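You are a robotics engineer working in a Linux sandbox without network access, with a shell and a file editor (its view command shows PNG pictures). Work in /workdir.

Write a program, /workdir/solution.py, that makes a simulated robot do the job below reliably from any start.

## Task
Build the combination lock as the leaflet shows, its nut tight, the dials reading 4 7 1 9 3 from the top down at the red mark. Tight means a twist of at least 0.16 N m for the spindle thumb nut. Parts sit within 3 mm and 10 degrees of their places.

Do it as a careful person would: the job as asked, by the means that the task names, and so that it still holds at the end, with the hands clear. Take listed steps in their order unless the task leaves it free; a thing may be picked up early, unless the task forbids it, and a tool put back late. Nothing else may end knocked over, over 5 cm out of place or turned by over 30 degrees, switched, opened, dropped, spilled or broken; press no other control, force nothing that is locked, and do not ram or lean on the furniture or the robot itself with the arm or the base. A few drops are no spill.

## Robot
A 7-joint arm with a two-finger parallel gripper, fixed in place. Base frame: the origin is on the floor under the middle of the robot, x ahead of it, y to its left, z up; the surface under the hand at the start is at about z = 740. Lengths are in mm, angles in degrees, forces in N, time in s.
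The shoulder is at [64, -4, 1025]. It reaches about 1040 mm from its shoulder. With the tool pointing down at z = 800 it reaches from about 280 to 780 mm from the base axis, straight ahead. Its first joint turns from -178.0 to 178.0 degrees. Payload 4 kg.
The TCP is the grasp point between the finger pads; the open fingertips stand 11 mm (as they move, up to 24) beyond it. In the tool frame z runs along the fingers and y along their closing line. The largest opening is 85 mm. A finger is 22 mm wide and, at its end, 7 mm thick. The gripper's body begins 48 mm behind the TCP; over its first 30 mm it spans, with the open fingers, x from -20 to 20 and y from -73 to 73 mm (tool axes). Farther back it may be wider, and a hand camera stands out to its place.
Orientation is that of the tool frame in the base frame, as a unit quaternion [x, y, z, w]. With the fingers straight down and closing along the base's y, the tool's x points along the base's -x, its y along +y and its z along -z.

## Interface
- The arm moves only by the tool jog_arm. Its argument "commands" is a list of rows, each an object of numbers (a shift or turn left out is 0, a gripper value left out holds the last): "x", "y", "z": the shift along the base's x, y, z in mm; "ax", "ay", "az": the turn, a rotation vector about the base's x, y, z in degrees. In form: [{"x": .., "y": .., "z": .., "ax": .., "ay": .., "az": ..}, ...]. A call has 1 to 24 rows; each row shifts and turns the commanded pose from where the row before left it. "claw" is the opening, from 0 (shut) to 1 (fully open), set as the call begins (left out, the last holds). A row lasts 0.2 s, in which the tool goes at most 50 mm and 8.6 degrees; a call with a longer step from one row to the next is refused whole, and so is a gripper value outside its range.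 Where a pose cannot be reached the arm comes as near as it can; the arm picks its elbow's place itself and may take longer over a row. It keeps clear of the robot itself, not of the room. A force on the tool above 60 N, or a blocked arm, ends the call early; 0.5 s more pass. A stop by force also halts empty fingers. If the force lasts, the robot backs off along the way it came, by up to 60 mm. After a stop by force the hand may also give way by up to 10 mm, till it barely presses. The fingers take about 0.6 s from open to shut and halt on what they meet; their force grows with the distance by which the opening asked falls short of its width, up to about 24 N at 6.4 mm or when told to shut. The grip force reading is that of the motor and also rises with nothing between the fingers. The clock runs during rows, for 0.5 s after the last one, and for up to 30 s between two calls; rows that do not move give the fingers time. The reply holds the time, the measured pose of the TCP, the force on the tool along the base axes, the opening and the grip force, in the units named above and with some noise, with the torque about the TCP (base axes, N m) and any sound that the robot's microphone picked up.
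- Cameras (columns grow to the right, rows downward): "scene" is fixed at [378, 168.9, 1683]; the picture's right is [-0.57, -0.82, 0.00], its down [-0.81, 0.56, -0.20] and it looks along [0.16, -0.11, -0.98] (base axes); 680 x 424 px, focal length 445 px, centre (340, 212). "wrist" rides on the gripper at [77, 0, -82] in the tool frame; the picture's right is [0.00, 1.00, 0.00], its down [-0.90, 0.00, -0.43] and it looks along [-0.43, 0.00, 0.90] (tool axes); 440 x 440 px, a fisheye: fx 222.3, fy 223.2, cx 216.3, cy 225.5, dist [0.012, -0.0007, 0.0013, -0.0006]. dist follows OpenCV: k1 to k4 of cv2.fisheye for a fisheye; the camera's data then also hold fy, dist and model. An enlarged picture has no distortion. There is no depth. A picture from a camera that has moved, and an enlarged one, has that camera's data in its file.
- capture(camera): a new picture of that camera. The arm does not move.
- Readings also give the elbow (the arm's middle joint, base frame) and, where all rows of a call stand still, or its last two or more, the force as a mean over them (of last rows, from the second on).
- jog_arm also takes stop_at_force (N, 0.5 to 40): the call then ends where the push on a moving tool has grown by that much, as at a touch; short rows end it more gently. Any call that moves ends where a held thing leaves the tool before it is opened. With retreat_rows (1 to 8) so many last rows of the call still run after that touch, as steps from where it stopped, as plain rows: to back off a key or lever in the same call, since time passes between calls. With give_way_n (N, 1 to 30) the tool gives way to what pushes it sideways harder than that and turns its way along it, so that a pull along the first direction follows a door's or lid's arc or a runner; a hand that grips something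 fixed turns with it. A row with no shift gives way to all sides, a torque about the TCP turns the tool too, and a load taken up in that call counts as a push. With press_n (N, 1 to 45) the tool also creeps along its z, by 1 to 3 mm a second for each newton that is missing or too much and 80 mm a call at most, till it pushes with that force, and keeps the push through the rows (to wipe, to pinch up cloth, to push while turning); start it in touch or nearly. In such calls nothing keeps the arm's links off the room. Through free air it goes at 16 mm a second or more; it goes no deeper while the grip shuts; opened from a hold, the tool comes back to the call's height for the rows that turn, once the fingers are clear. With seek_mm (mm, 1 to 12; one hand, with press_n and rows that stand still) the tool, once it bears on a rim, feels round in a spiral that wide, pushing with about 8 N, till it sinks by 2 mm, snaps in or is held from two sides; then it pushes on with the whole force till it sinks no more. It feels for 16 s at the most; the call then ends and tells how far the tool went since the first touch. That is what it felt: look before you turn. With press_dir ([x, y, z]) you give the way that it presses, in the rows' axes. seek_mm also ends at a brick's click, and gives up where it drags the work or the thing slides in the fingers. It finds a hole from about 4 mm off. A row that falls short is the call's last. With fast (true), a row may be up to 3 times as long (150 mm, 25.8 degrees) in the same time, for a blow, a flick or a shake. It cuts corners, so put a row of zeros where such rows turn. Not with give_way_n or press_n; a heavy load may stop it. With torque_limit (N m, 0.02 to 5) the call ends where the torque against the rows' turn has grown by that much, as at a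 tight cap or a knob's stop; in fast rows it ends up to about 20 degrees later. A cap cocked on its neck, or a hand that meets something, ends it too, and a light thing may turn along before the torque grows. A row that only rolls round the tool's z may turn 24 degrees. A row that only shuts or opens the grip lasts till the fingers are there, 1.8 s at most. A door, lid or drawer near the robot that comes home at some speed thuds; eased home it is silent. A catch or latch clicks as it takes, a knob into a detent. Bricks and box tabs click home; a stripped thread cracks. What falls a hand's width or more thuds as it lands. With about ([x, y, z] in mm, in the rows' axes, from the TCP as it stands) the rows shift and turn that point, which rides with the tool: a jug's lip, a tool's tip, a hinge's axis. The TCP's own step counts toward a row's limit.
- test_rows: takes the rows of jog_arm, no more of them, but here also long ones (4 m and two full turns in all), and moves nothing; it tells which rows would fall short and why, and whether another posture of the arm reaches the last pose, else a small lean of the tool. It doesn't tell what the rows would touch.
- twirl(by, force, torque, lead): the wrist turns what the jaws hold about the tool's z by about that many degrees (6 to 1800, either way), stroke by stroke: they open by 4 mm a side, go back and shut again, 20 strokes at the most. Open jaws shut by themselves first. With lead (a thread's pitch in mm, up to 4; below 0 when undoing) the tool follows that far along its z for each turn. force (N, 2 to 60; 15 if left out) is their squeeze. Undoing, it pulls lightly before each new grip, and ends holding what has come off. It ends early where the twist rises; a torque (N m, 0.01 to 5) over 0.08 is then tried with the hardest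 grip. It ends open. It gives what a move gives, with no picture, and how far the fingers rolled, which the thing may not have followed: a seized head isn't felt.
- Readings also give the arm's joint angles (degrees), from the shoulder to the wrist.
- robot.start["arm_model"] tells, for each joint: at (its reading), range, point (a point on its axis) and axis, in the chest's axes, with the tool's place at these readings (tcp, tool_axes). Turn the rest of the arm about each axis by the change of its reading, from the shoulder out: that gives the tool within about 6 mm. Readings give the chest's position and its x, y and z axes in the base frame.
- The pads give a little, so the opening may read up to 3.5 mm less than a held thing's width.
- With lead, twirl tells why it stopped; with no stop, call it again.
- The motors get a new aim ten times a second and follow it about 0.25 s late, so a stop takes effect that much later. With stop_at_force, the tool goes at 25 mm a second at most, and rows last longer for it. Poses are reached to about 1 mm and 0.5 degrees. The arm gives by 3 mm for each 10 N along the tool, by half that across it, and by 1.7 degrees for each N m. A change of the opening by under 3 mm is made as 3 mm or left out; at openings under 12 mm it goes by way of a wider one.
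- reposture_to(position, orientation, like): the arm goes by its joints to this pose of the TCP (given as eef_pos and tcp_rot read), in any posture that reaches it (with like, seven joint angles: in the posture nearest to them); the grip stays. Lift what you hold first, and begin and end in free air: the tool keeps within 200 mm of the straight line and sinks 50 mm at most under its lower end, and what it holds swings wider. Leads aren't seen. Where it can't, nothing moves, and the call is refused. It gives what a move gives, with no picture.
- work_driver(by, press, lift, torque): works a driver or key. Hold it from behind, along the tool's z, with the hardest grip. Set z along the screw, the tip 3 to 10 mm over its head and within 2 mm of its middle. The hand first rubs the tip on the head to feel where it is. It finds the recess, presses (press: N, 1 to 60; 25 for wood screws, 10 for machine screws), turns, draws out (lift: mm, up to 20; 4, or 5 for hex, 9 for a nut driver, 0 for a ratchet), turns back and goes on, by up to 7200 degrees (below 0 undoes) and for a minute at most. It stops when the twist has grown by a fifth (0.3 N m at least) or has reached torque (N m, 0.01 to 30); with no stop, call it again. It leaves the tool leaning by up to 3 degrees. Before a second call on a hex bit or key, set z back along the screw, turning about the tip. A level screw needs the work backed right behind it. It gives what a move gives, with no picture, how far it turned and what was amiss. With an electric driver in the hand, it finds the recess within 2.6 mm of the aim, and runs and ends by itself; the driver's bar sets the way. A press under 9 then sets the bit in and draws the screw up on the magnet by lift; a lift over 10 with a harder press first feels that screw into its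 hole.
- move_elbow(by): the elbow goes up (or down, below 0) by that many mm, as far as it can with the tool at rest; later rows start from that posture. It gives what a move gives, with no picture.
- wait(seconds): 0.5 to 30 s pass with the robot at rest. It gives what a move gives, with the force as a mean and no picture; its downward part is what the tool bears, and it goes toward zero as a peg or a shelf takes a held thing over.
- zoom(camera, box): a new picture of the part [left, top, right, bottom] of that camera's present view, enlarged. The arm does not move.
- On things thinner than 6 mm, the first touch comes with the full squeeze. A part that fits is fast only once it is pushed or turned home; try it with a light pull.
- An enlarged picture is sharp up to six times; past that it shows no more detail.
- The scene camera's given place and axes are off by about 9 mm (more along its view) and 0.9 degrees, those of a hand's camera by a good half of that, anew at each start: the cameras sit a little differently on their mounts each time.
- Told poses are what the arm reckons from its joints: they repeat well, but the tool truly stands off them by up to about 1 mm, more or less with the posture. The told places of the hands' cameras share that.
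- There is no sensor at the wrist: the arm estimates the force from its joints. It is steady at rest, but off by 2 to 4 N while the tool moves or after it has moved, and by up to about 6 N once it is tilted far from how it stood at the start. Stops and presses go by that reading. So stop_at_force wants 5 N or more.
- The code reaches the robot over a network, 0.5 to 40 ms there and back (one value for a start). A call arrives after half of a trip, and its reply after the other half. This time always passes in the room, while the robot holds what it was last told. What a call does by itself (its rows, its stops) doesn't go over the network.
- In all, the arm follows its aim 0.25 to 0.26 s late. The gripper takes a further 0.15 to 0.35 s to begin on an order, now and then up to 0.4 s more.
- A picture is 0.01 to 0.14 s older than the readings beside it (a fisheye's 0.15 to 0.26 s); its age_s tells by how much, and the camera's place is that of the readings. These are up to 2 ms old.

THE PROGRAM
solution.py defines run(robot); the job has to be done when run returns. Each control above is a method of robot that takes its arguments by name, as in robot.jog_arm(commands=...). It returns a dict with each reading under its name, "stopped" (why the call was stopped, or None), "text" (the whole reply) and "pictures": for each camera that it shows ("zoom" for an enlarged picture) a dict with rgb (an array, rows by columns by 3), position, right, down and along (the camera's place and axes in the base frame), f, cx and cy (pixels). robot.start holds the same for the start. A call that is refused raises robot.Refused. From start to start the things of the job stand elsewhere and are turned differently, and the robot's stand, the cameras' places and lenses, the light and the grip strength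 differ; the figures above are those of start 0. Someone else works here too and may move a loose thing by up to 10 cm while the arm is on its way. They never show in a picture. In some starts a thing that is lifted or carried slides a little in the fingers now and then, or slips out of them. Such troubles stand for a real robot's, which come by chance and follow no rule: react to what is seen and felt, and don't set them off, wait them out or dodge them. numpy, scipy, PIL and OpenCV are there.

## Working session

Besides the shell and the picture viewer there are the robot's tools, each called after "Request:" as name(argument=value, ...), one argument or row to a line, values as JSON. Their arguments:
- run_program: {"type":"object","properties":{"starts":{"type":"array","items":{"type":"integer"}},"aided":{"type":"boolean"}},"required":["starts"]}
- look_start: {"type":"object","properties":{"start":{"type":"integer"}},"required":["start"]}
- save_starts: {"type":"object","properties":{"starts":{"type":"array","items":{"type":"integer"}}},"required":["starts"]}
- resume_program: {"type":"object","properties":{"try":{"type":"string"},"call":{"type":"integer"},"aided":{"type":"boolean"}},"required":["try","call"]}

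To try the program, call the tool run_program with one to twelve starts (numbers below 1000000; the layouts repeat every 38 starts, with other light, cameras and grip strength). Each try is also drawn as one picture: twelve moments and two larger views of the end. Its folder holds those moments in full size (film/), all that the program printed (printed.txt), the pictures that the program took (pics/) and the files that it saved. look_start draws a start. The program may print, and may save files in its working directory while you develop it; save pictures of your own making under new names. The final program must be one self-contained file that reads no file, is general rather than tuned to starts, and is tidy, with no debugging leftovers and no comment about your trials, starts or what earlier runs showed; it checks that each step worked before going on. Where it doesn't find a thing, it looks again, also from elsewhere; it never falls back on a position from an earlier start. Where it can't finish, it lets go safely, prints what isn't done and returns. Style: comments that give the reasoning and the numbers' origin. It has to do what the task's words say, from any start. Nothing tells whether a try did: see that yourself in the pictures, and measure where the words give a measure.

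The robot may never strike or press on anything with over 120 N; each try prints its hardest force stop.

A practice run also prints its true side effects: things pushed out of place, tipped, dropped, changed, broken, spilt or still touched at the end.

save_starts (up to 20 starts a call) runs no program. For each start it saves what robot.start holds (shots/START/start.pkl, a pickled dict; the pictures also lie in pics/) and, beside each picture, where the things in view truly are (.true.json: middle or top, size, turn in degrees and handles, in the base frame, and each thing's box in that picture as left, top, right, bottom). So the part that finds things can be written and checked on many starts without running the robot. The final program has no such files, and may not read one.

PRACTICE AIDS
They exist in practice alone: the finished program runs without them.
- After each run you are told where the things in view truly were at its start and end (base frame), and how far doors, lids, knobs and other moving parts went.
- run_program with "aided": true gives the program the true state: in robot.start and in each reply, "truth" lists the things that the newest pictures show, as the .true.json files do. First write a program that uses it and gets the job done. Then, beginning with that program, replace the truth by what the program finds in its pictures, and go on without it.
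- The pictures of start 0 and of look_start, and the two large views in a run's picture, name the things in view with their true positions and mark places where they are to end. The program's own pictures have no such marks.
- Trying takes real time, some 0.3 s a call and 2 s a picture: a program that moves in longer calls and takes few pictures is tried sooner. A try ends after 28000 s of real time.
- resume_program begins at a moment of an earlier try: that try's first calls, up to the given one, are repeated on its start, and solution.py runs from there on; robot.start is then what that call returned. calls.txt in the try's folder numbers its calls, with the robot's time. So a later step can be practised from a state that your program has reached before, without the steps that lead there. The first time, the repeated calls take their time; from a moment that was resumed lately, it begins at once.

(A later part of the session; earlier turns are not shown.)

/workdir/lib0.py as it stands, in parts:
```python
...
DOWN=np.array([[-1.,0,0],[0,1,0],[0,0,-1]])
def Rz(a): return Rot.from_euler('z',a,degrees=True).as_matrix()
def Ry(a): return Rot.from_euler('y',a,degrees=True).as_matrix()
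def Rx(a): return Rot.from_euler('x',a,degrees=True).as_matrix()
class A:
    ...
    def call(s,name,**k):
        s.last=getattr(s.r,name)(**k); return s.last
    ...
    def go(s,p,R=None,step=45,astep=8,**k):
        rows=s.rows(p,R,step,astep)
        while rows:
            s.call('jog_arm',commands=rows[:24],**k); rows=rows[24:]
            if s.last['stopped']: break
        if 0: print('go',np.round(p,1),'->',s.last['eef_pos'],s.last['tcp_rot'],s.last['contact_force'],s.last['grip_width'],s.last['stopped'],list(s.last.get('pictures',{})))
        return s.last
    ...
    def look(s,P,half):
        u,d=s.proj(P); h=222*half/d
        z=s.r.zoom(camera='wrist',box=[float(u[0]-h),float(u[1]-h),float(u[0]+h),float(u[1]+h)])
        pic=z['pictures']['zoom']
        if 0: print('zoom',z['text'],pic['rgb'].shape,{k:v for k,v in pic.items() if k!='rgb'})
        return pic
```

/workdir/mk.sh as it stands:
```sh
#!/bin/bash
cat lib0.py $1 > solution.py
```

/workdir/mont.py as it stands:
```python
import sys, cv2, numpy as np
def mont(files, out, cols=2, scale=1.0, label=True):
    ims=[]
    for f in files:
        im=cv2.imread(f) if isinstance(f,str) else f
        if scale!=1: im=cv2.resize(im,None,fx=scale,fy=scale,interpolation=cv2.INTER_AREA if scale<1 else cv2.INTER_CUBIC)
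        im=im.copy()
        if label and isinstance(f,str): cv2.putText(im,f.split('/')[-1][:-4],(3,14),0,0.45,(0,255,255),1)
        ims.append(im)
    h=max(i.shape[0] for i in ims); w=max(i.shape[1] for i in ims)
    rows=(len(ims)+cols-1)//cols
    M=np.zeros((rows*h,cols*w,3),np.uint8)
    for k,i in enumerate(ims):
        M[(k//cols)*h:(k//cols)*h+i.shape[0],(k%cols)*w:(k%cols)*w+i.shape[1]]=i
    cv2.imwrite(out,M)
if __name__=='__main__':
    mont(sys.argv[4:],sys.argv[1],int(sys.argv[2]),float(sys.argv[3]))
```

```bash
cd /workdir; cat runs/004_start0/printed.txt | cut -c1-600;  python3 mont.py /tmp/a.png 3 1 $(ls runs/004_start0/pics/*.png | tail -n +3)
```

```text
go 2.7 [600.1, 350.0, 900.1] [-0.11 -0.11  0.11] [1.9, -0.6, -0.5] 85.1 0.0 None
wait 3.7 [600.1, 350.1, 900.3] [-0.11 -0.11  0.11] [1.8, -0.7, -0.5] 85.1 0.0 None
wait 4.7 [600.1, 350.1, 900.2] [-0.11 -0.11  0.11] [1.9, -0.7, -0.4] 85.1 0.1 None
zero 6.1 [600.1, 350.1, 900.2] [-0.11 -0.11  0.11] [1.9, -0.7, -0.4] 85.1 0.1 None
zero 6.8 [600.1, 350.1, 900.2] [-0.11 -0.11  0.11] [1.9, -0.7, -0.4] 85.1 0.1 None
corr 7.5 [600.1, 350.1, 900.2] [-0.11 -0.11  0.11] [1.9, -0.7, -0.5] 85.1 0.0 None
corr 8.2 [600.1, 350.1, 898.9] [ 0.23  0.46 -0.46] [1.1, -1.1, 2.2] 85.1 0.0 None
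corr 8.9 [600.2, 350.1, 900.4] [-0.11 -0.11  0.11] [1.1, 0.0, 0.4] 85.1 0.0 None
corr 9.7 [600.1, 350.1, 900.1] [-0.11 -0.11  0.11] [1.2, 0.1, 0.4] 85.1 0.2 None
x.3 10.3 [600.1, 350.1, 900.1] [-0.11 -0.11  0.11] [1.2, 0.1, 0.4] 85.1 0.1 None
x.3 11.1 [600.1, 350.1, 900.2] [-0.11 -0.11  0.11] [1.2, 0.1, 0.4] 85.1 0.1 None
x.3 11.8 [600.9, 349.3, 900.6] [-0.11 -0.11  0.11] [0.5, 0.6, 0.2] 85.1 0.1 None
x.3 12.5 [600.8, 349.3, 900.4] [-0.11 -0.11  0.11] [0.5, 0.6, 0.2] 85.1 0.1 None
z-2 13.2 [601.1, 349.3, 898.3] [-0.11  0.    0.11] [2.2, -0.1, 0.6] 85.1 0.0 None
z-2 13.9 [600.8, 349.3, 896.2] [-0.11  0.    0.11] [1.8, -0.4, 2.0] 85.1 0.0 None
z-2 14.6 [600.8, 349.3, 894.5] [-0.11  0.    0.11] [0.9, 0.4, 1.8] 85.1 0.1 None
z-2 15.3 [600.9, 349.2, 892.3] [-0.11  0.    0.11] [2.5, -0.3, 3.1] 85.1 0.0 None
z-20 17.8 [601.0, 349.6, 872.2] [-0.11 -0.11  0.11] [2.0, -0.6, 1.1] 85.1 0.0 None
z-20 20.3 [600.8, 349.6, 851.6] [-0.11  0.    0.11] [2.3, -0.1, 1.5] 85.1 0.0 None
z+20 23.4 [600.8, 349.8, 872.1] [-0.11 -0.11  0.11] [2.2, -1.2, -1.2] 85.1 0.0 None
z+20 26.5 [600.9, 349.6, 891.8] [-0.11 -0.11  0.11] [1.2, -0.5, -0.4] 85.1 0.1 None
claw 29.1 [599.6, 370.2, 785.0] [0.11 0.   0.11] [0.8, -1.1, 0.1] 85.1 0.0 None
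touch 33.5 [600.4, 370.1, 761.3] [0.   0.   0.11] [0.5, -1.7, 2.9] 85.1 0.4 stopped in row 19: the force on the tool changed by as much as was asked; the commanded pose now lies on the row's line, as far along as the tool got
wait 34.5 [600.4, 370.1, 761.4] [0.11 0.   0.11] [0.5, -1.9, 2.4] 85.1 0.5 None
claw 37.2 [599.4, 369.7, 784.7] [0.11 0.   0.11] [1.9, -0.3, -0.2] 59.2 0.1 None
touch 40.4 [599.5, 370.2, 769.8] [0.   0.   0.11] [1.0, -0.5, 3.6] 59.6 0.0 stopped in row 14: the force on the tool changed by as much as was asked; the commanded pose now lies on the row's line, as far along as the tool got
wait 41.4 [599.5, 370.2, 769.9] [0.   0.   0.11] [1.0, -0.6, 3.0] 59.2 0.6 None
claw 44.1 [600.1, 369.4, 784.0] [ 0.    0.   -0.46] [2.2, -0.2, 0.3] 47.3 0.0 None
touch 47.1 [600.1, 370.0, 772.1] [ 0.    0.   -0.46] [1.9, -0.2, 2.7] 47.5 0.7 stopped in row 12: the force on the tool changed by as much as was asked; the commanded pose now lies on the row's line, as far along as the tool got
wait 48.1 [600.2, 370.0, 772.2] [ 0.    0.   -0.46] [1.9, -0.3, 2.1] 47.5 0.3 None
claw 50.8 [599.9, 369.9, 784.7] [0.   0.   0.11] [1.1, 0.2, -0.1] 38.5 0.1 None
touch 53.5 [599.9, 370.0, 773.5] [0.   0.   0.11] [2.7, -1.4, 1.9] 38.5 0.1 stopped in row 11: the force on the tool changed by as much as was asked; the commanded pose now lies on the row's line, as far along as the tool got
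wait 54.5 [600.0, 370.2, 773.5] [0.   0.   0.11] [2.8, -1.2, 1.4] 38.5 0.0 None
claw 57.2 [599.4, 369.5, 784.5] [0.   0.   0.11] [1.8, 0.7, 0.4] 32.3 0.2 None
touch 60.0 [599.4, 369.9, 774.0] [0.   0.   0.11] [1.1, -0.8, 1.2] 32.3 0.1 stopped in row 11: the force on the tool changed by as much as was asked; the commanded pose now lies on the row's line, as far along as the tool got
wait 61.0 [600.4, 369.6, 774.1] [0.   0.   0.11] [1.9, -1.2, 0.5] 32.3 0.1 None
claw 63.7 [598.6, 370.2, 784.7] [0.   0.   0.11] [2.3, -1.1, 2.4] 28.4 0.0 None
touch 66.4 [599.5, 370.4, 774.2] [-0.11  0.    0.11] [1.2, -1.2, 3.0] 28.4 0.1 stopped in row 11: the force on the tool changed by as much as was asked; the commanded pose now lies on the row's line, as far along as the tool got
wait 67.4 [599.5, 370.4, 774.2] [0.   0.   0.11] [1.4, -0.9, 2.2] 28.4 0.0 None
claw 70.1 [600.2, 369.1, 784.7] [0.   0.   0.11] [1.7, -1.6, -0.4] 21.6 0.0 None
touch 72.5 [600.2, 369.3, 774.8] [0.   0.   0.11] [1.4, -0.7, 3.5] 21.6 0.1 stopped in row 9: the force on the tool changed by as much as was asked; the commanded pose now lies on the row's line, as far along as the tool got
wait 73.5 [600.4, 369.4, 774.8] [0.   0.   0.11] [1.8, -0.4, 2.8] 21.6 0.1 None
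claw 76.2 [599.0, 370.3, 784.8] [ 0.    0.   -0.34] [0.8, -0.7, 0.1] 10.3 0.0 None
touch 78.8 [599.3, 370.3, 774.8] [ 0.    0.   -0.34] [1.5, -1.4, 3.3] 10.8 0.1 stopped in row 10: the force on the tool changed by as much as was asked; the commanded pose now lies on the row's line, as far along as the tool got
wait 79.8 [599.5, 370.5, 774.8] [ 0.    0.   -0.34] [2.1, -1.0, 2.5] 10.3 0.1 None
claw 83.2 [600.2, 369.2, 785.5] [0.   0.   0.11] [2.4, 0.4, 0.5] 0.0 20.0 None
touch 86.0 [600.6, 369.8, 774.4] [0.   0.   0.11] [0.8, -0.2, 2.8] 0.0 19.5 stopped in row 11: the force on the tool changed by as much as was asked; the commanded pose now lies on the row's line, as far along as the tool got
wait 87.0 [600.9, 370.1, 774.4] [0.   0.   0.11] [1.4, 0.1, 2.2] 0.0 19.6 None
{'stopped': None, 'text': 'would fall short: row 1 (row 1: joint 4 at its end (1 is at the shoulder); short by 169.0 mm and 0.0 degrees; no clear posture reaches the last pose from here)', 'would fall short': 'row 1 (row 1: joint 4 at its end (1 is at the shoulder); short by 169.0 mm and 0.0 degrees; no clear posture reaches the last pose from here)', 'pictures': {}}
{'stopped': None, 'text': 'would fall short: row 1 (row 1: joint 7 at its end (1 is at the shoulder); short by 0.0 mm and 33.0 degrees; another posture of the arm reaches the last pose)', 'would fall short': 'row 1 (row 1: joint 7 at its end (1 is at the shoulder); short by 0.0 mm and 33.0 degrees; another posture of the arm reaches the last pose)', 'pictures': {}}
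{'stopped': None, 'text': 'every row is in reach', 'every row is in reach': '', 'pictures': {}}
```

View /tmp/a.png

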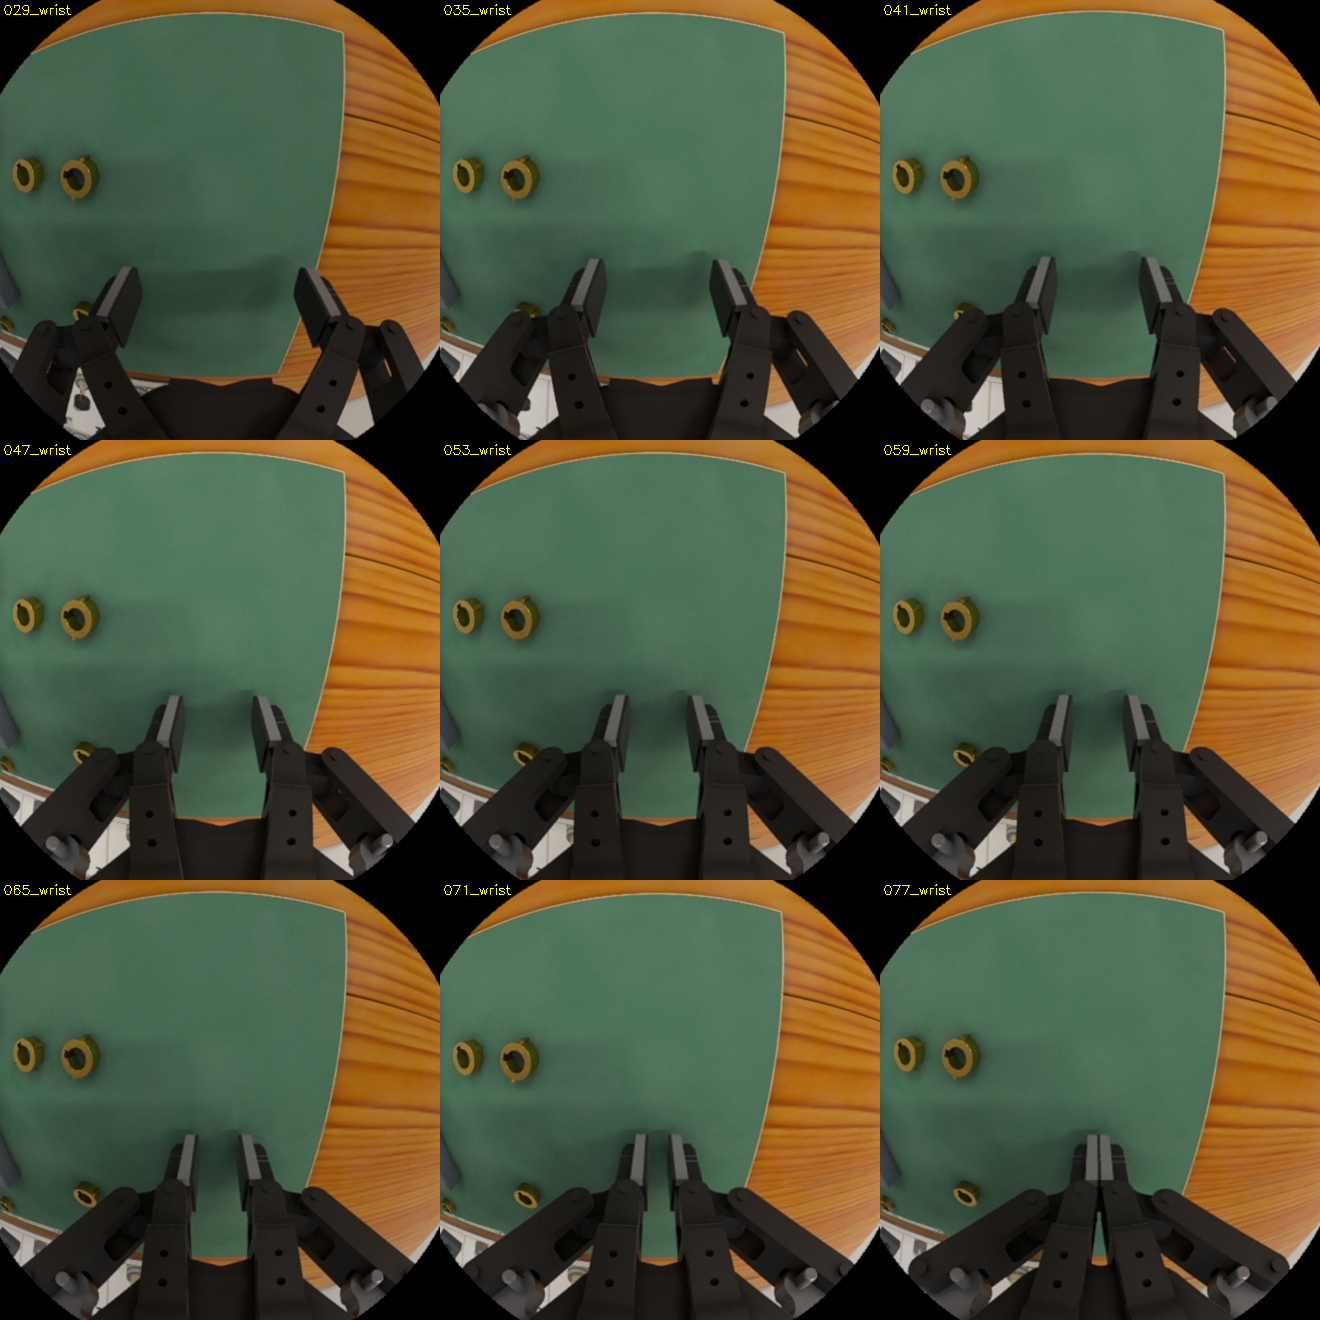

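```bash
cd /workdir; cat > show.sh <<'EOF'
#!/bin/bash
# last run folder
ls -d runs/* | tail -${1:-1}
EOF
chmod +x show.sh; python3 - <<'EOF'
import cv2
from mont import mont
import glob
fs=sorted(glob.glob('runs/004_start0/film/*.png'))
print(cv2.imread(fs[5]).shape)
ims=[]
import pickle
for s,(x0,y0,x1,y1) in ((11,(400,0,680,200)),(6,(260,0,460,230)),(7,(60,80,280,280)),(10,(360,60,680,330))):
    im=cv2.cvtColor(pickle.load(open(f'shots/{s}/start.pkl','rb'))['pictures']['scene']['rgb'],cv2.COLOR_RGB2BGR)[y0:y1,x0:x1]
    ims.append(cv2.resize(im,None,fx=2,fy=2,interpolation=cv2.INTER_CUBIC))
mont(ims,'/tmp/b.png',2)
EOF
```

```text
(400, 640, 3)
```

View /tmp/b.png

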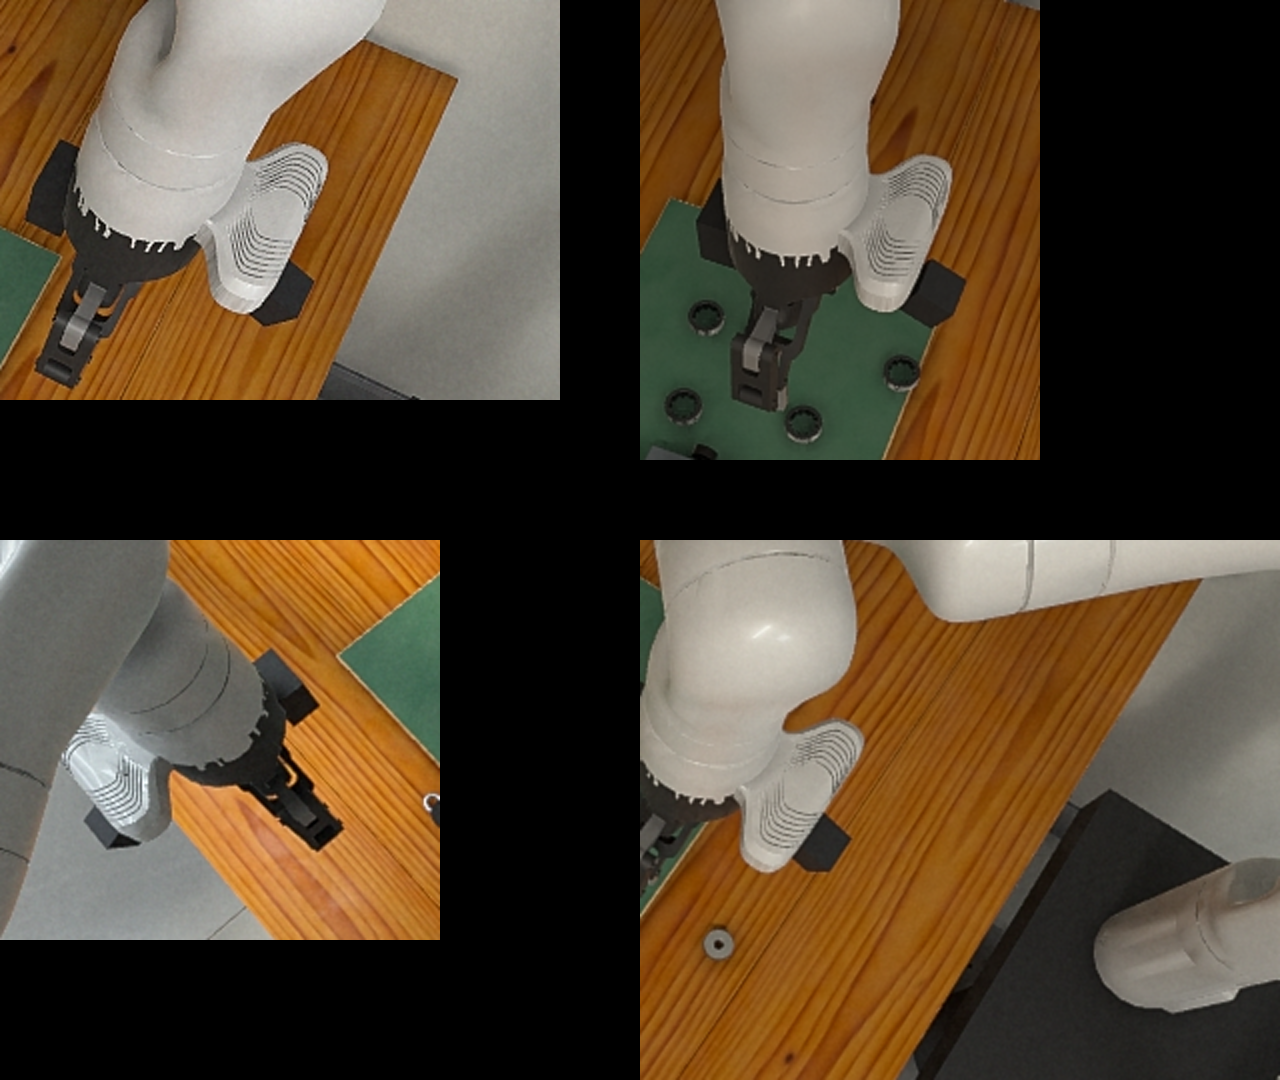

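```bash
cd /workdir; cat > e3.py <<'EOF'
def run(robot):
    a=A(robot)
    S=np.array([610,112,0.])
    data=[]
    def keep(tag,pic): data.append(dict(tag=tag,pic=pic,p=a.p,R=a.R,q=a.last['joint angles'],w=a.last['grip_width']))
    def view(tag,P,half,yaw,pitch,roll,dist):
        R=Rz(yaw)@Ry(pitch)@Rx(roll)@DOWN
        a.go(np.array(P)-R[:,2]*dist,R); a.call('wait',seconds=0.5)
        keep(tag,a.look(P,half)); keep(tag+'_w',robot.capture(camera='wrist')['pictures']['wrist'])
    a.go([500,112,980],DOWN)
    T=S+[0,0,830]
    for yaw,pitch,roll,dist in [(0,0,0,80),(0,-25,0,90),(0,0,20,90),(0,0,-20,90),(0,15,0,90),(-45,0,0,80),(-90,0,0,80),(-90,-20,0,80),(-135,0,0,80),(-180,0,0,80),(-225,0,0,80),(-270,0,0,80),(-270,-20,0,80),(-315,0,0,80)]:
        view('sp',T,50,yaw,pitch,roll,dist)
    for yaw in (-200,-100,0): a.go([540,250,960],Rz(yaw)@DOWN)
    for tag,P,h in (('core',[546,293,756],20),('dial',[416,40,745],23),('col',[506,191,758],34),('nut',[375,157,746],22)):
        a.go([P[0],P[1],920],Rz(-20)@DOWN)
        for yaw,pitch in ((-20,0),(-20,20),(-110,-30),(-200,0),(-200,-30),(-110,0),(-20,0)):
            view(tag,P,h,yaw,pitch,0,35)
        a.go([P[0],P[1],920],Rz(-20)@DOWN)
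    a.go([450,150,1100],DOWN,claw=0.45)
    for R in (Rz(0)@Ry(-90)@DOWN, Rx(-90)@Ry(-90)@DOWN):
        a.go([680,130,1150],R); a.call('wait',seconds=0.5)
        c=robot.start['pictures']['scene']; v=a.p-a.R[:,2]*90-c['position']
        u=np.array([v@c['right'],v@c['down']])/(v@c['along'])*c['f']+[c['cx'],c['cy']]
        keep('hand',robot.zoom(camera='scene',box=[u[0]-170,u[1]-106,u[0]+170,u[1]+106])['pictures']['zoom'])
    pickle.dump(data,open('data.pkl','wb'))
EOF
./mk.sh e3.py
```

```text
(no output)
```

Request:
run_program(
  starts=[0],
)

```text
start 0: the program ran to its end; ended at 167 s after 187 calls; force stops 0; side effects: none; picture: runs/005_start0/film.png
truly, at the start (base frame, mm): dial core middle [540.0, 250.0, 756.0], turned -70.0 degrees; number dial middle [416.0, 40.0, 745.0], turned -109.0 degrees; dial core middle [546.0, 293.0, 756.0], turned -26.0 degrees; number dial middle [538.0, -106.0, 756.0], turned -70.0 degrees; dial core middle [701.0, 44.0, 756.0], turned -136.0 degrees; number dial middle [591.0, 14.0, 756.0], turned 74.0 degrees; dial core middle [657.0, 262.0, 756.0], turned -67.0 degrees; number dial middle [604.0, -96.0, 756.0], turned -65.0 degrees; dial core middle [715.0, 102.0, 756.0], turned 114.0 degrees; number dial middle [678.0, -95.0, 756.0], turned 152.0 degrees; end collar middle [506.0, 191.0, 758.0], turned 135.0 degrees; spindle thumb nut middle [375.0, 157.0, 746.0], turned -4.0 degrees; lock spindle middle [610.0, 112.0, 811.0], turned -90.0 degrees; combination lock board middle [610.0, 120.0, 745.0], turned -90.0 degrees
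truly, at the end (base frame, mm): dial core middle [540.0, 250.0, 756.0], turned -70.0 degrees; dial core middle [546.0, 293.0, 756.0], turned -26.0 degrees; number dial middle [538.0, -106.0, 756.0], turned -70.0 degrees; number dial middle [591.0, 14.0, 756.0], turned 74.0 degrees; dial core middle [657.0, 262.0, 756.0], turned -67.0 degrees; number dial middle [604.0, -96.0, 756.0], turned -65.0 degrees; number dial middle [678.0, -95.0, 756.0], turned 152.0 degrees; end collar middle [506.0, 191.0, 758.0], turned 135.0 degrees; combination lock leaflet middle [890.0, 111.0, 873.0], turned -90.0 degrees; lock spindle middle [610.0, 112.0, 811.0], turned -90.0 degrees; anchor leaflet middle [889.0, 120.0, 1553.0], turned -90.0 degrees; combination lock board middle [610.0, 120.0, 745.0], turned -90.0 degrees
```

```bash
cd /workdir; ls runs/005_start0; cp runs/005_start0/data.pkl d5.pkl; python3 - <<'EOF'
import cv2,pickle,numpy as np
from mont import mont
D=pickle.load(open('d5.pkl','rb'))
ims=[]
for d in D:
    if d['tag']=='hand':
        c=d['pic']; im=cv2.resize(cv2.cvtColor(c['rgb'],cv2.COLOR_RGB2BGR),None,fx=1.5,fy=1.5)
        print(d['p'],d['R'].round(2),d['q'])
        R=d['R']; k=0 if abs(R[2,0])<0.5 else 1
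        def pr(P):
            v=d['p']+R@P-c['position']; return tuple(int(x) for x in 1.5*(np.array([v@c['right'],v@c['down']])/(v@c['along'])*c['f']+[c['cx'],c['cy']]))
        for z in range(-240,41,20):
            for x in range(-100,101,20):
                P=np.zeros(3); P[k]=x; P[2]=z
                cv2.circle(im,pr(P),2,(0,0,255) if x==0 or z%100==0 else (0,255,255),-1)
        ims.append(im)
mont(ims,'/tmp/a.png',1)
EOF
```

```text
calls.txt
data.pkl
film
film.png
pics
printed.txt
solution.py
[ 679.3  129.9 1150. ] [[ 0.  0.  1.]
 [ 0.  1. -0.]
 [-1.  0.  0.]] [-0.7, 26.6, -30.9, 123.0, 150.6, 66.3, 27.7]
[ 680.5  129.9 1150.4] [[ 0.01 -0.    1.  ]
 [-1.   -0.    0.01]
 [-0.   -1.   -0.  ]] [16.1, 23.2, -7.9, 123.4, 153.2, 60.6, 107.2]
```

View /tmp/a.png

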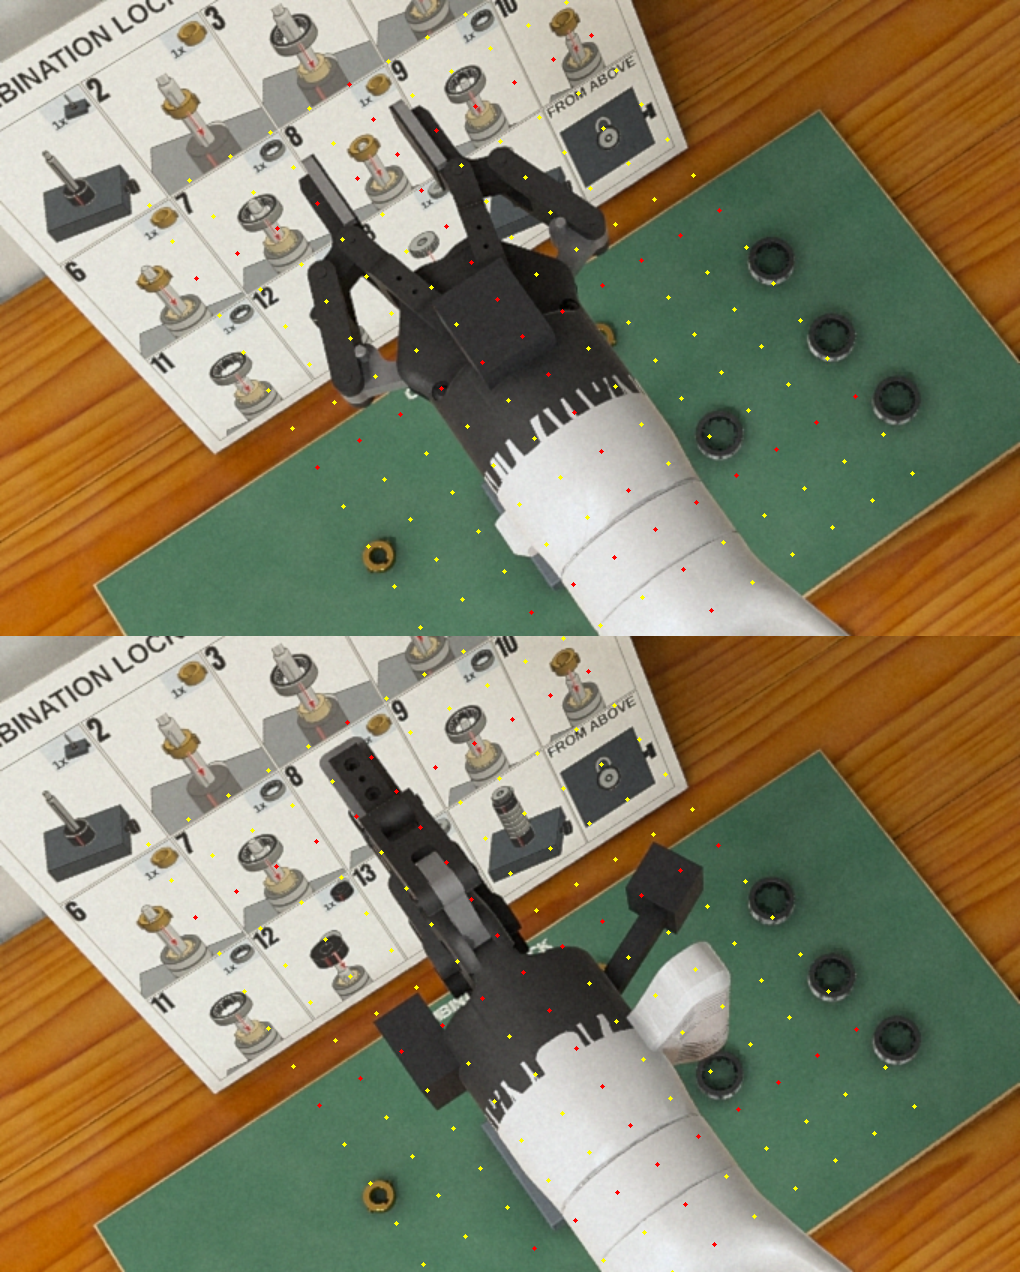

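```bash
cd /workdir; python3 - <<'EOF'
import cv2,pickle,numpy as np
from mont import mont
D=pickle.load(open('d5.pkl','rb'))
g=lambda t:[cv2.cvtColor(d['pic']['rgb'],cv2.COLOR_RGB2BGR) for d in D if d['tag']==t]
ims=[]
for t in ('core','dial','col','nut'): ims+=[g(t)[i] for i in (1,2,3,4)]
mont(ims,'/tmp/a.png',4)
mont(g('sp')[:12],'/tmp/b.png',4,0.9)
EOF
```

```text
(no output)
```

View /tmp/a.png

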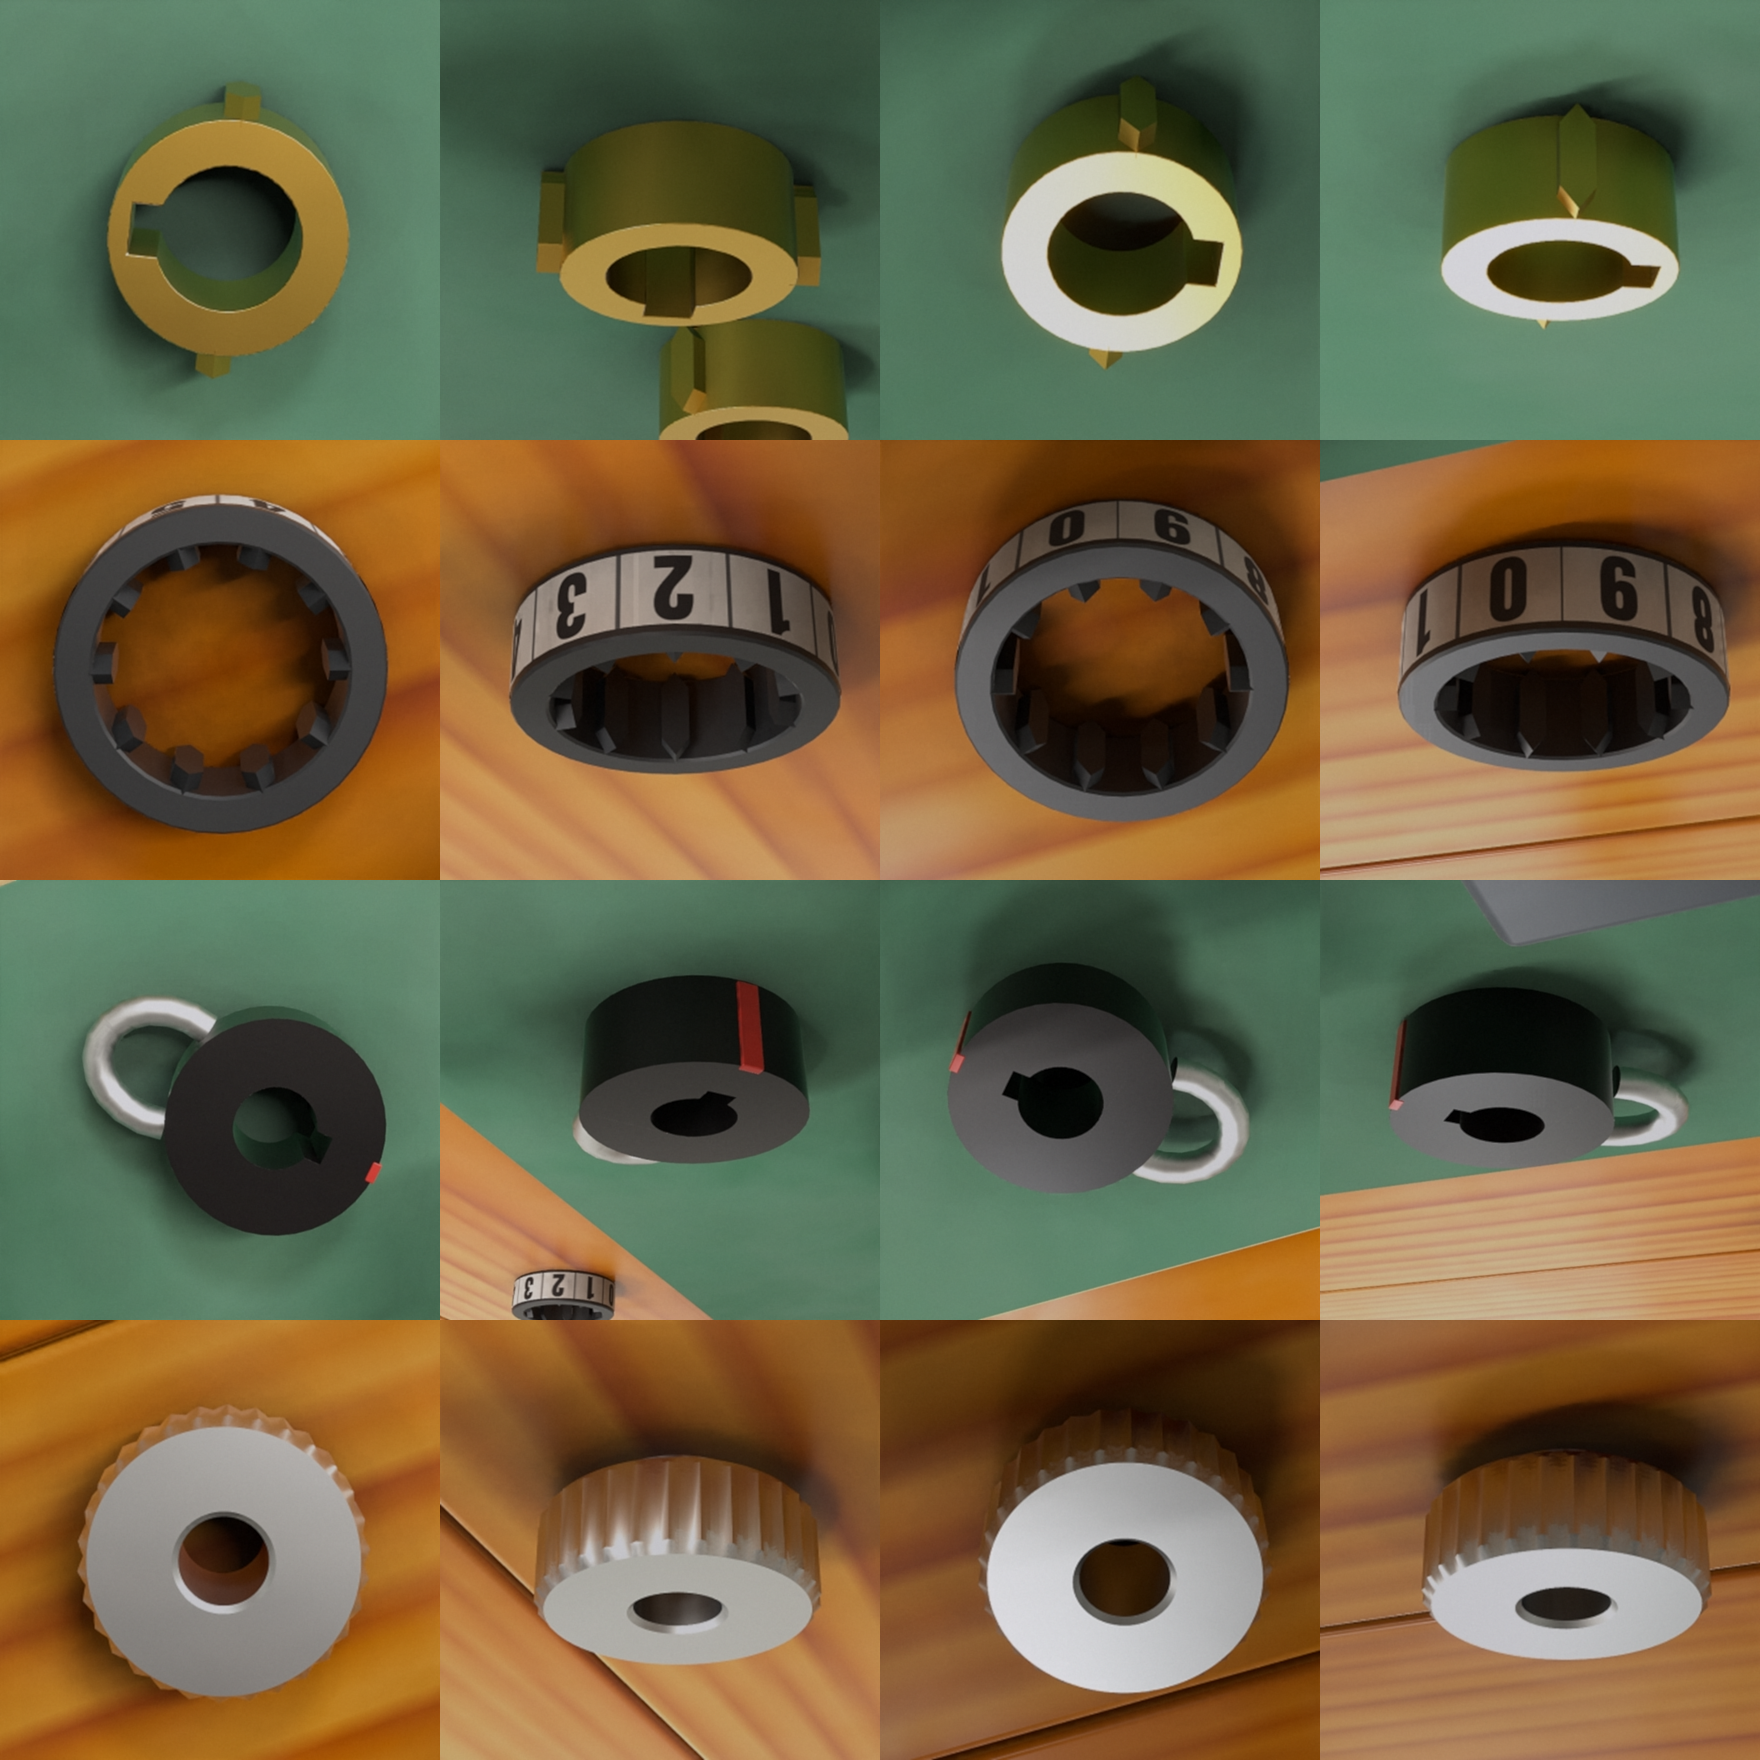

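View /tmp/b.png

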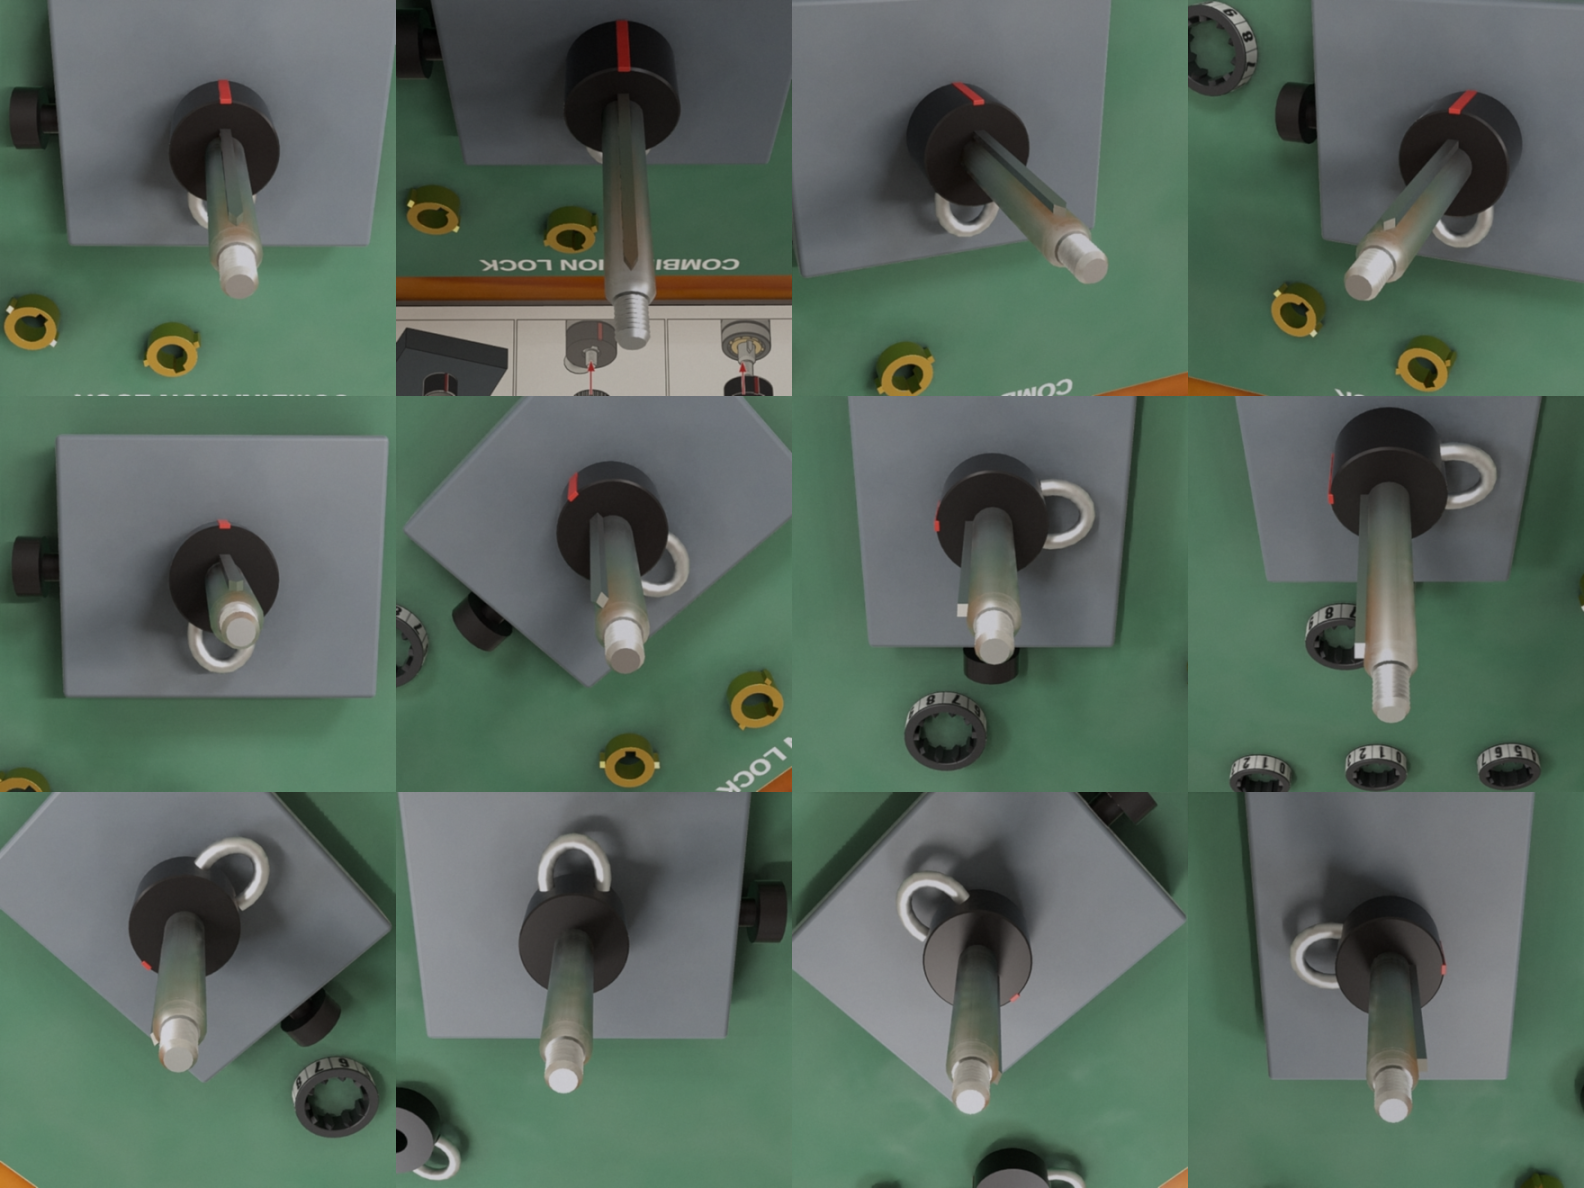

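```bash
cd /workdir; python3 - <<'EOF'
import pickle,numpy as np
from scipy.spatial.transform import Rotation as Rot
np.set_printoptions(suppress=True,precision=3,linewidth=150)
for s in range(0,20,3):
    st=pickle.load(open(f'shots/{s}/start.pkl','rb')); c=st['pictures']['wrist']
    R=Rot.from_quat(st['tcp_rot']).as_matrix()
    print(s,R.T@(c['position']-st['eef_pos']),R.T@c['along'],{k:v for k,v in c.items() if k in('f','fy','cx','cy','dist','model')},c['rgb'].shape)
D=pickle.load(open('d5.pkl','rb'))
print(np.mean([d['R'].T@(d['pic']['position']-d['p']) for d in D if d['tag']!='hand'],0))
print(np.mean([d['R'].T@np.c_[d['pic']['right'],d['pic']['down'],d['pic']['along']] for d in D if d['tag']!='hand'],0).round(5).tolist())
EOF
cat > ba.py <<'EOF'
import pickle,numpy as np,cv2
from scipy.spatial.transform import Rotation as Rot
from scipy.optimize import least_squares
np.set_printoptions(suppress=True,precision=3,linewidth=150)
D=[d for d in pickle.load(open('d5.pkl','rb')) if d['tag'].endswith('_w')]
sift=cv2.SIFT_create(contrastThreshold=0.02)
F=[]
for d in D:
    c=d['pic']; g=cv2.resize(cv2.cvtColor(c['rgb'],cv2.COLOR_RGB2GRAY),None,fx=2,fy=2,interpolation=cv2.INTER_CUBIC)
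    k,de=sift.detectAndCompute(g,None); u=(np.array([x.pt for x in k])-0.25+0.5)/2
    K=np.array([[c['f'],0,c['cx']],[0,c['fy'],c['cy']],[0,0,1]])
    ok=(np.hypot(u[:,0]-216,u[:,1]-225)<215)&(u[:,1]<255); u=u[ok]; de=de[ok]
    n=cv2.fisheye.undistortPoints(u[None],K,np.array(c['dist']))[0]; v=np.c_[n,np.ones(len(n))]; v/=np.linalg.norm(v,axis=1)[:,None]
    F.append((v,de,c['position'],np.c_[c['right'],c['down'],c['along']]))
M=[]
for i in range(len(F)):
    for j in range(i):
        if np.linalg.norm(F[i][2]-F[j][2])<30: continue
        for a,b in cv2.BFMatcher().knnMatch(F[i][1],F[j][1],k=2):
            if a.distance<0.7*b.distance: M.append((i,j,F[i][0][a.queryIdx],F[j][0][a.trainIdx]))
I=np.array([m[0] for m in M]);J=np.array([m[1] for m in M]);A=np.array([m[2] for m in M]);B=np.array([m[3] for m in M])
P=np.array([f[2] for f in F]);R=np.array([f[3] for f in F])
def res(x):
    Rc=R@Rot.from_rotvec(x[3:],degrees=True).as_matrix(); Pc=P+R@x[:3]
    a=np.einsum('nij,nj->ni',Rc[I],A); b=np.einsum('nij,nj->ni',Rc[J],B); t=Pc[I]-Pc[J]
    e=np.sum(np.cross(a,b)*t,1)/np.sqrt(np.sum(np.cross(a,t)**2,1)+np.sum(np.cross(b,t)**2,1))
    return e*222
x=np.zeros(6)
for s in (3,1,.5):
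    x=least_squares(res,x,loss='cauchy',f_scale=s).x; print(len(M),x,np.median(abs(res(x))))
EOF
python3 ba.py
```

```text
0 [ 77.438  -0.145 -81.455] [-0.43   0.001  0.903] {'f': 222.3, 'cx': 216.3, 'cy': 225.5, 'fy': 223.2, 'dist': array([ 0.012, -0.001,  0.001, -0.001]), 'model': 'fisheye'} (440, 440, 3)
3 [ 77.437   0.145 -81.855] [-0.431 -0.001  0.902] {'f': 222.3, 'cx': 216.3, 'cy': 225.5, 'fy': 223.2, 'dist': array([ 0.012, -0.001,  0.001, -0.001]), 'model': 'fisheye'} (440, 440, 3)
6 [ 77.202  -1.046 -81.7  ] [-0.43   0.     0.903] {'f': 222.3, 'cx': 216.3, 'cy': 225.5, 'fy': 223.2, 'dist': array([ 0.012, -0.001,  0.001, -0.001]), 'model': 'fisheye'} (440, 440, 3)
9 [ 76.137  -0.3   -81.552] [-0.429  0.002  0.903] {'f': 222.3, 'cx': 216.3, 'cy': 225.5, 'fy': 223.2, 'dist': array([ 0.012, -0.001,  0.001, -0.001]), 'model': 'fisheye'} (440, 440, 3)
12 [ 77.6   0.  -81.6] [-0.43   0.001  0.903] {'f': 222.3, 'cx': 216.3, 'cy': 225.5, 'fy': 223.2, 'dist': array([ 0.012, -0.001,  0.001, -0.001]), 'model': 'fisheye'} (440, 440, 3)
15 [ 77.163  -0.573 -81.649] [-0.431 -0.003  0.902] {'f': 222.3, 'cx': 216.3, 'cy': 225.5, 'fy': 223.2, 'dist': array([ 0.012, -0.001,  0.001, -0.001]), 'model': 'fisheye'} (440, 440, 3)
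18 [ 77.302  -0.945 -81.4  ] [-0.43  -0.001  0.903] {'f': 222.3, 'cx': 216.3, 'cy': 225.5, 'fy': 223.2, 'dist': array([ 0.012, -0.001,  0.001, -0.001]), 'model': 'fisheye'} (440, 440, 3)
[ 76.901  -0.147 -81.465]
[[-0.00039, -0.90276, -0.43014], [1.0, -0.00046, 6e-05], [-0.00025, -0.43015, 0.90277]]
7879 [-2.065  2.784  0.881  0.946  0.202 -0.017] 19.564371243888335
7879 [-1.592  0.58   1.762  0.346  0.139 -0.123] 19.79691911196044
7879 [-1.507  0.29   2.07   0.279  0.131 -0.153] 19.891757680403305
```

```bash
cd /workdir; python3 - <<'EOF'
import pickle,numpy as np
np.set_printoptions(suppress=True,precision=2,linewidth=150)
D=pickle.load(open('d5.pkl','rb'))
for d in D[0:84:4]:
    print(d['tag'],d['R'].T@(d['pic']['position']-d['p']),d['q'])
EOF
cat >> ba.py <<'EOF'
r=abs(res(x)); print(np.histogram(r,[0,.1,.2,.4,.8,1.5,3,6,12,1000])[0])
EOF
python3 ba.py | tail -1
```

```text
sp [ 77.4   -0.61 -81.5 ] [11.2, 40.4, -0.2, 73.0, 0.2, 66.6, 168.6]
sp [ 77.41  -0.55 -81.9 ] [-19.7, 44.0, -31.8, 76.3, 1.4, 62.6, 175.5]
sp [ 77.82  -0.4  -81.42] [2.4, 57.9, -23.9, 41.4, 15.7, 97.3, 162.0]
sp [ 76.23  -0.7  -81.58] [8.9, 40.7, -4.5, 73.0, 3.1, 66.4, 76.4]
sp [ 76.16   0.26 -81.46] [15.5, 40.6, 7.4, 72.9, -5.0, 66.9, 37.5]
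sp [ 77.1    0.87 -81.44] [27.1, 42.1, 29.9, 74.3, -21.2, 68.8, -40.8]
sp [ 77.24   0.54 -81.82] [14.7, 42.7, 30.7, 78.4, -41.9, 72.6, -64.2]
core [ 77.4   -0.4  -81.52] [22.5, 51.3, -15.7, 78.0, 15.0, 53.0, 118.2]
core [ 76.61  -0.56 -81.2 ] [42.2, 74.8, 10.8, 30.1, 5.5, 101.1, 32.8]
core [ 76.42   0.46 -80.99] [23.6, 70.0, 12.4, 41.8, -29.0, 94.2, -32.4]
core [ 77.59  -0.67 -81.18] [20.2, 52.0, -20.5, 78.1, 20.4, 53.5, 114.5]
dial [ 77.2   -0.16 -81.55] [-16.7, 47.3, -26.0, 101.4, 13.4, 54.1, 145.7]
dial [ 76.31   0.61 -81.48] [25.7, 35.0, 27.5, 123.7, -34.1, 28.8, 8.0]
dial [ 76.34  -0.59 -81.36] [8.3, 33.3, 2.3, 122.4, -2.4, 24.6, 65.8]
col [ 77.65  -0.39 -81.32] [6.4, 45.0, -26.5, 96.9, 26.6, 44.5, 114.7]
col [ 76.07  -0.37 -81.11] [37.5, 59.0, 5.9, 67.1, 12.4, 78.9, 31.6]
col [ 76.32   0.67 -81.72] [17.4, 59.9, 11.7, 65.5, -24.5, 83.5, -20.2]
col [ 77.68  -0.5  -81.27] [5.3, 45.6, -28.4, 96.4, 28.3, 45.3, 113.1]
nut [ 77.35  -0.6  -81.41] [-9.9, 49.1, -38.7, 106.5, 19.8, 49.2, 122.9]
nut [ 76.54   0.67 -81.48] [39.9, 33.2, 18.5, 124.8, -24.2, 25.2, -22.0]
nut [ 76.38  -0.58 -81.65] [23.2, 32.9, -4.4, 123.6, 6.0, 23.9, 37.2]
[ 530  505  609  452  294  316  340  438 4395]
```

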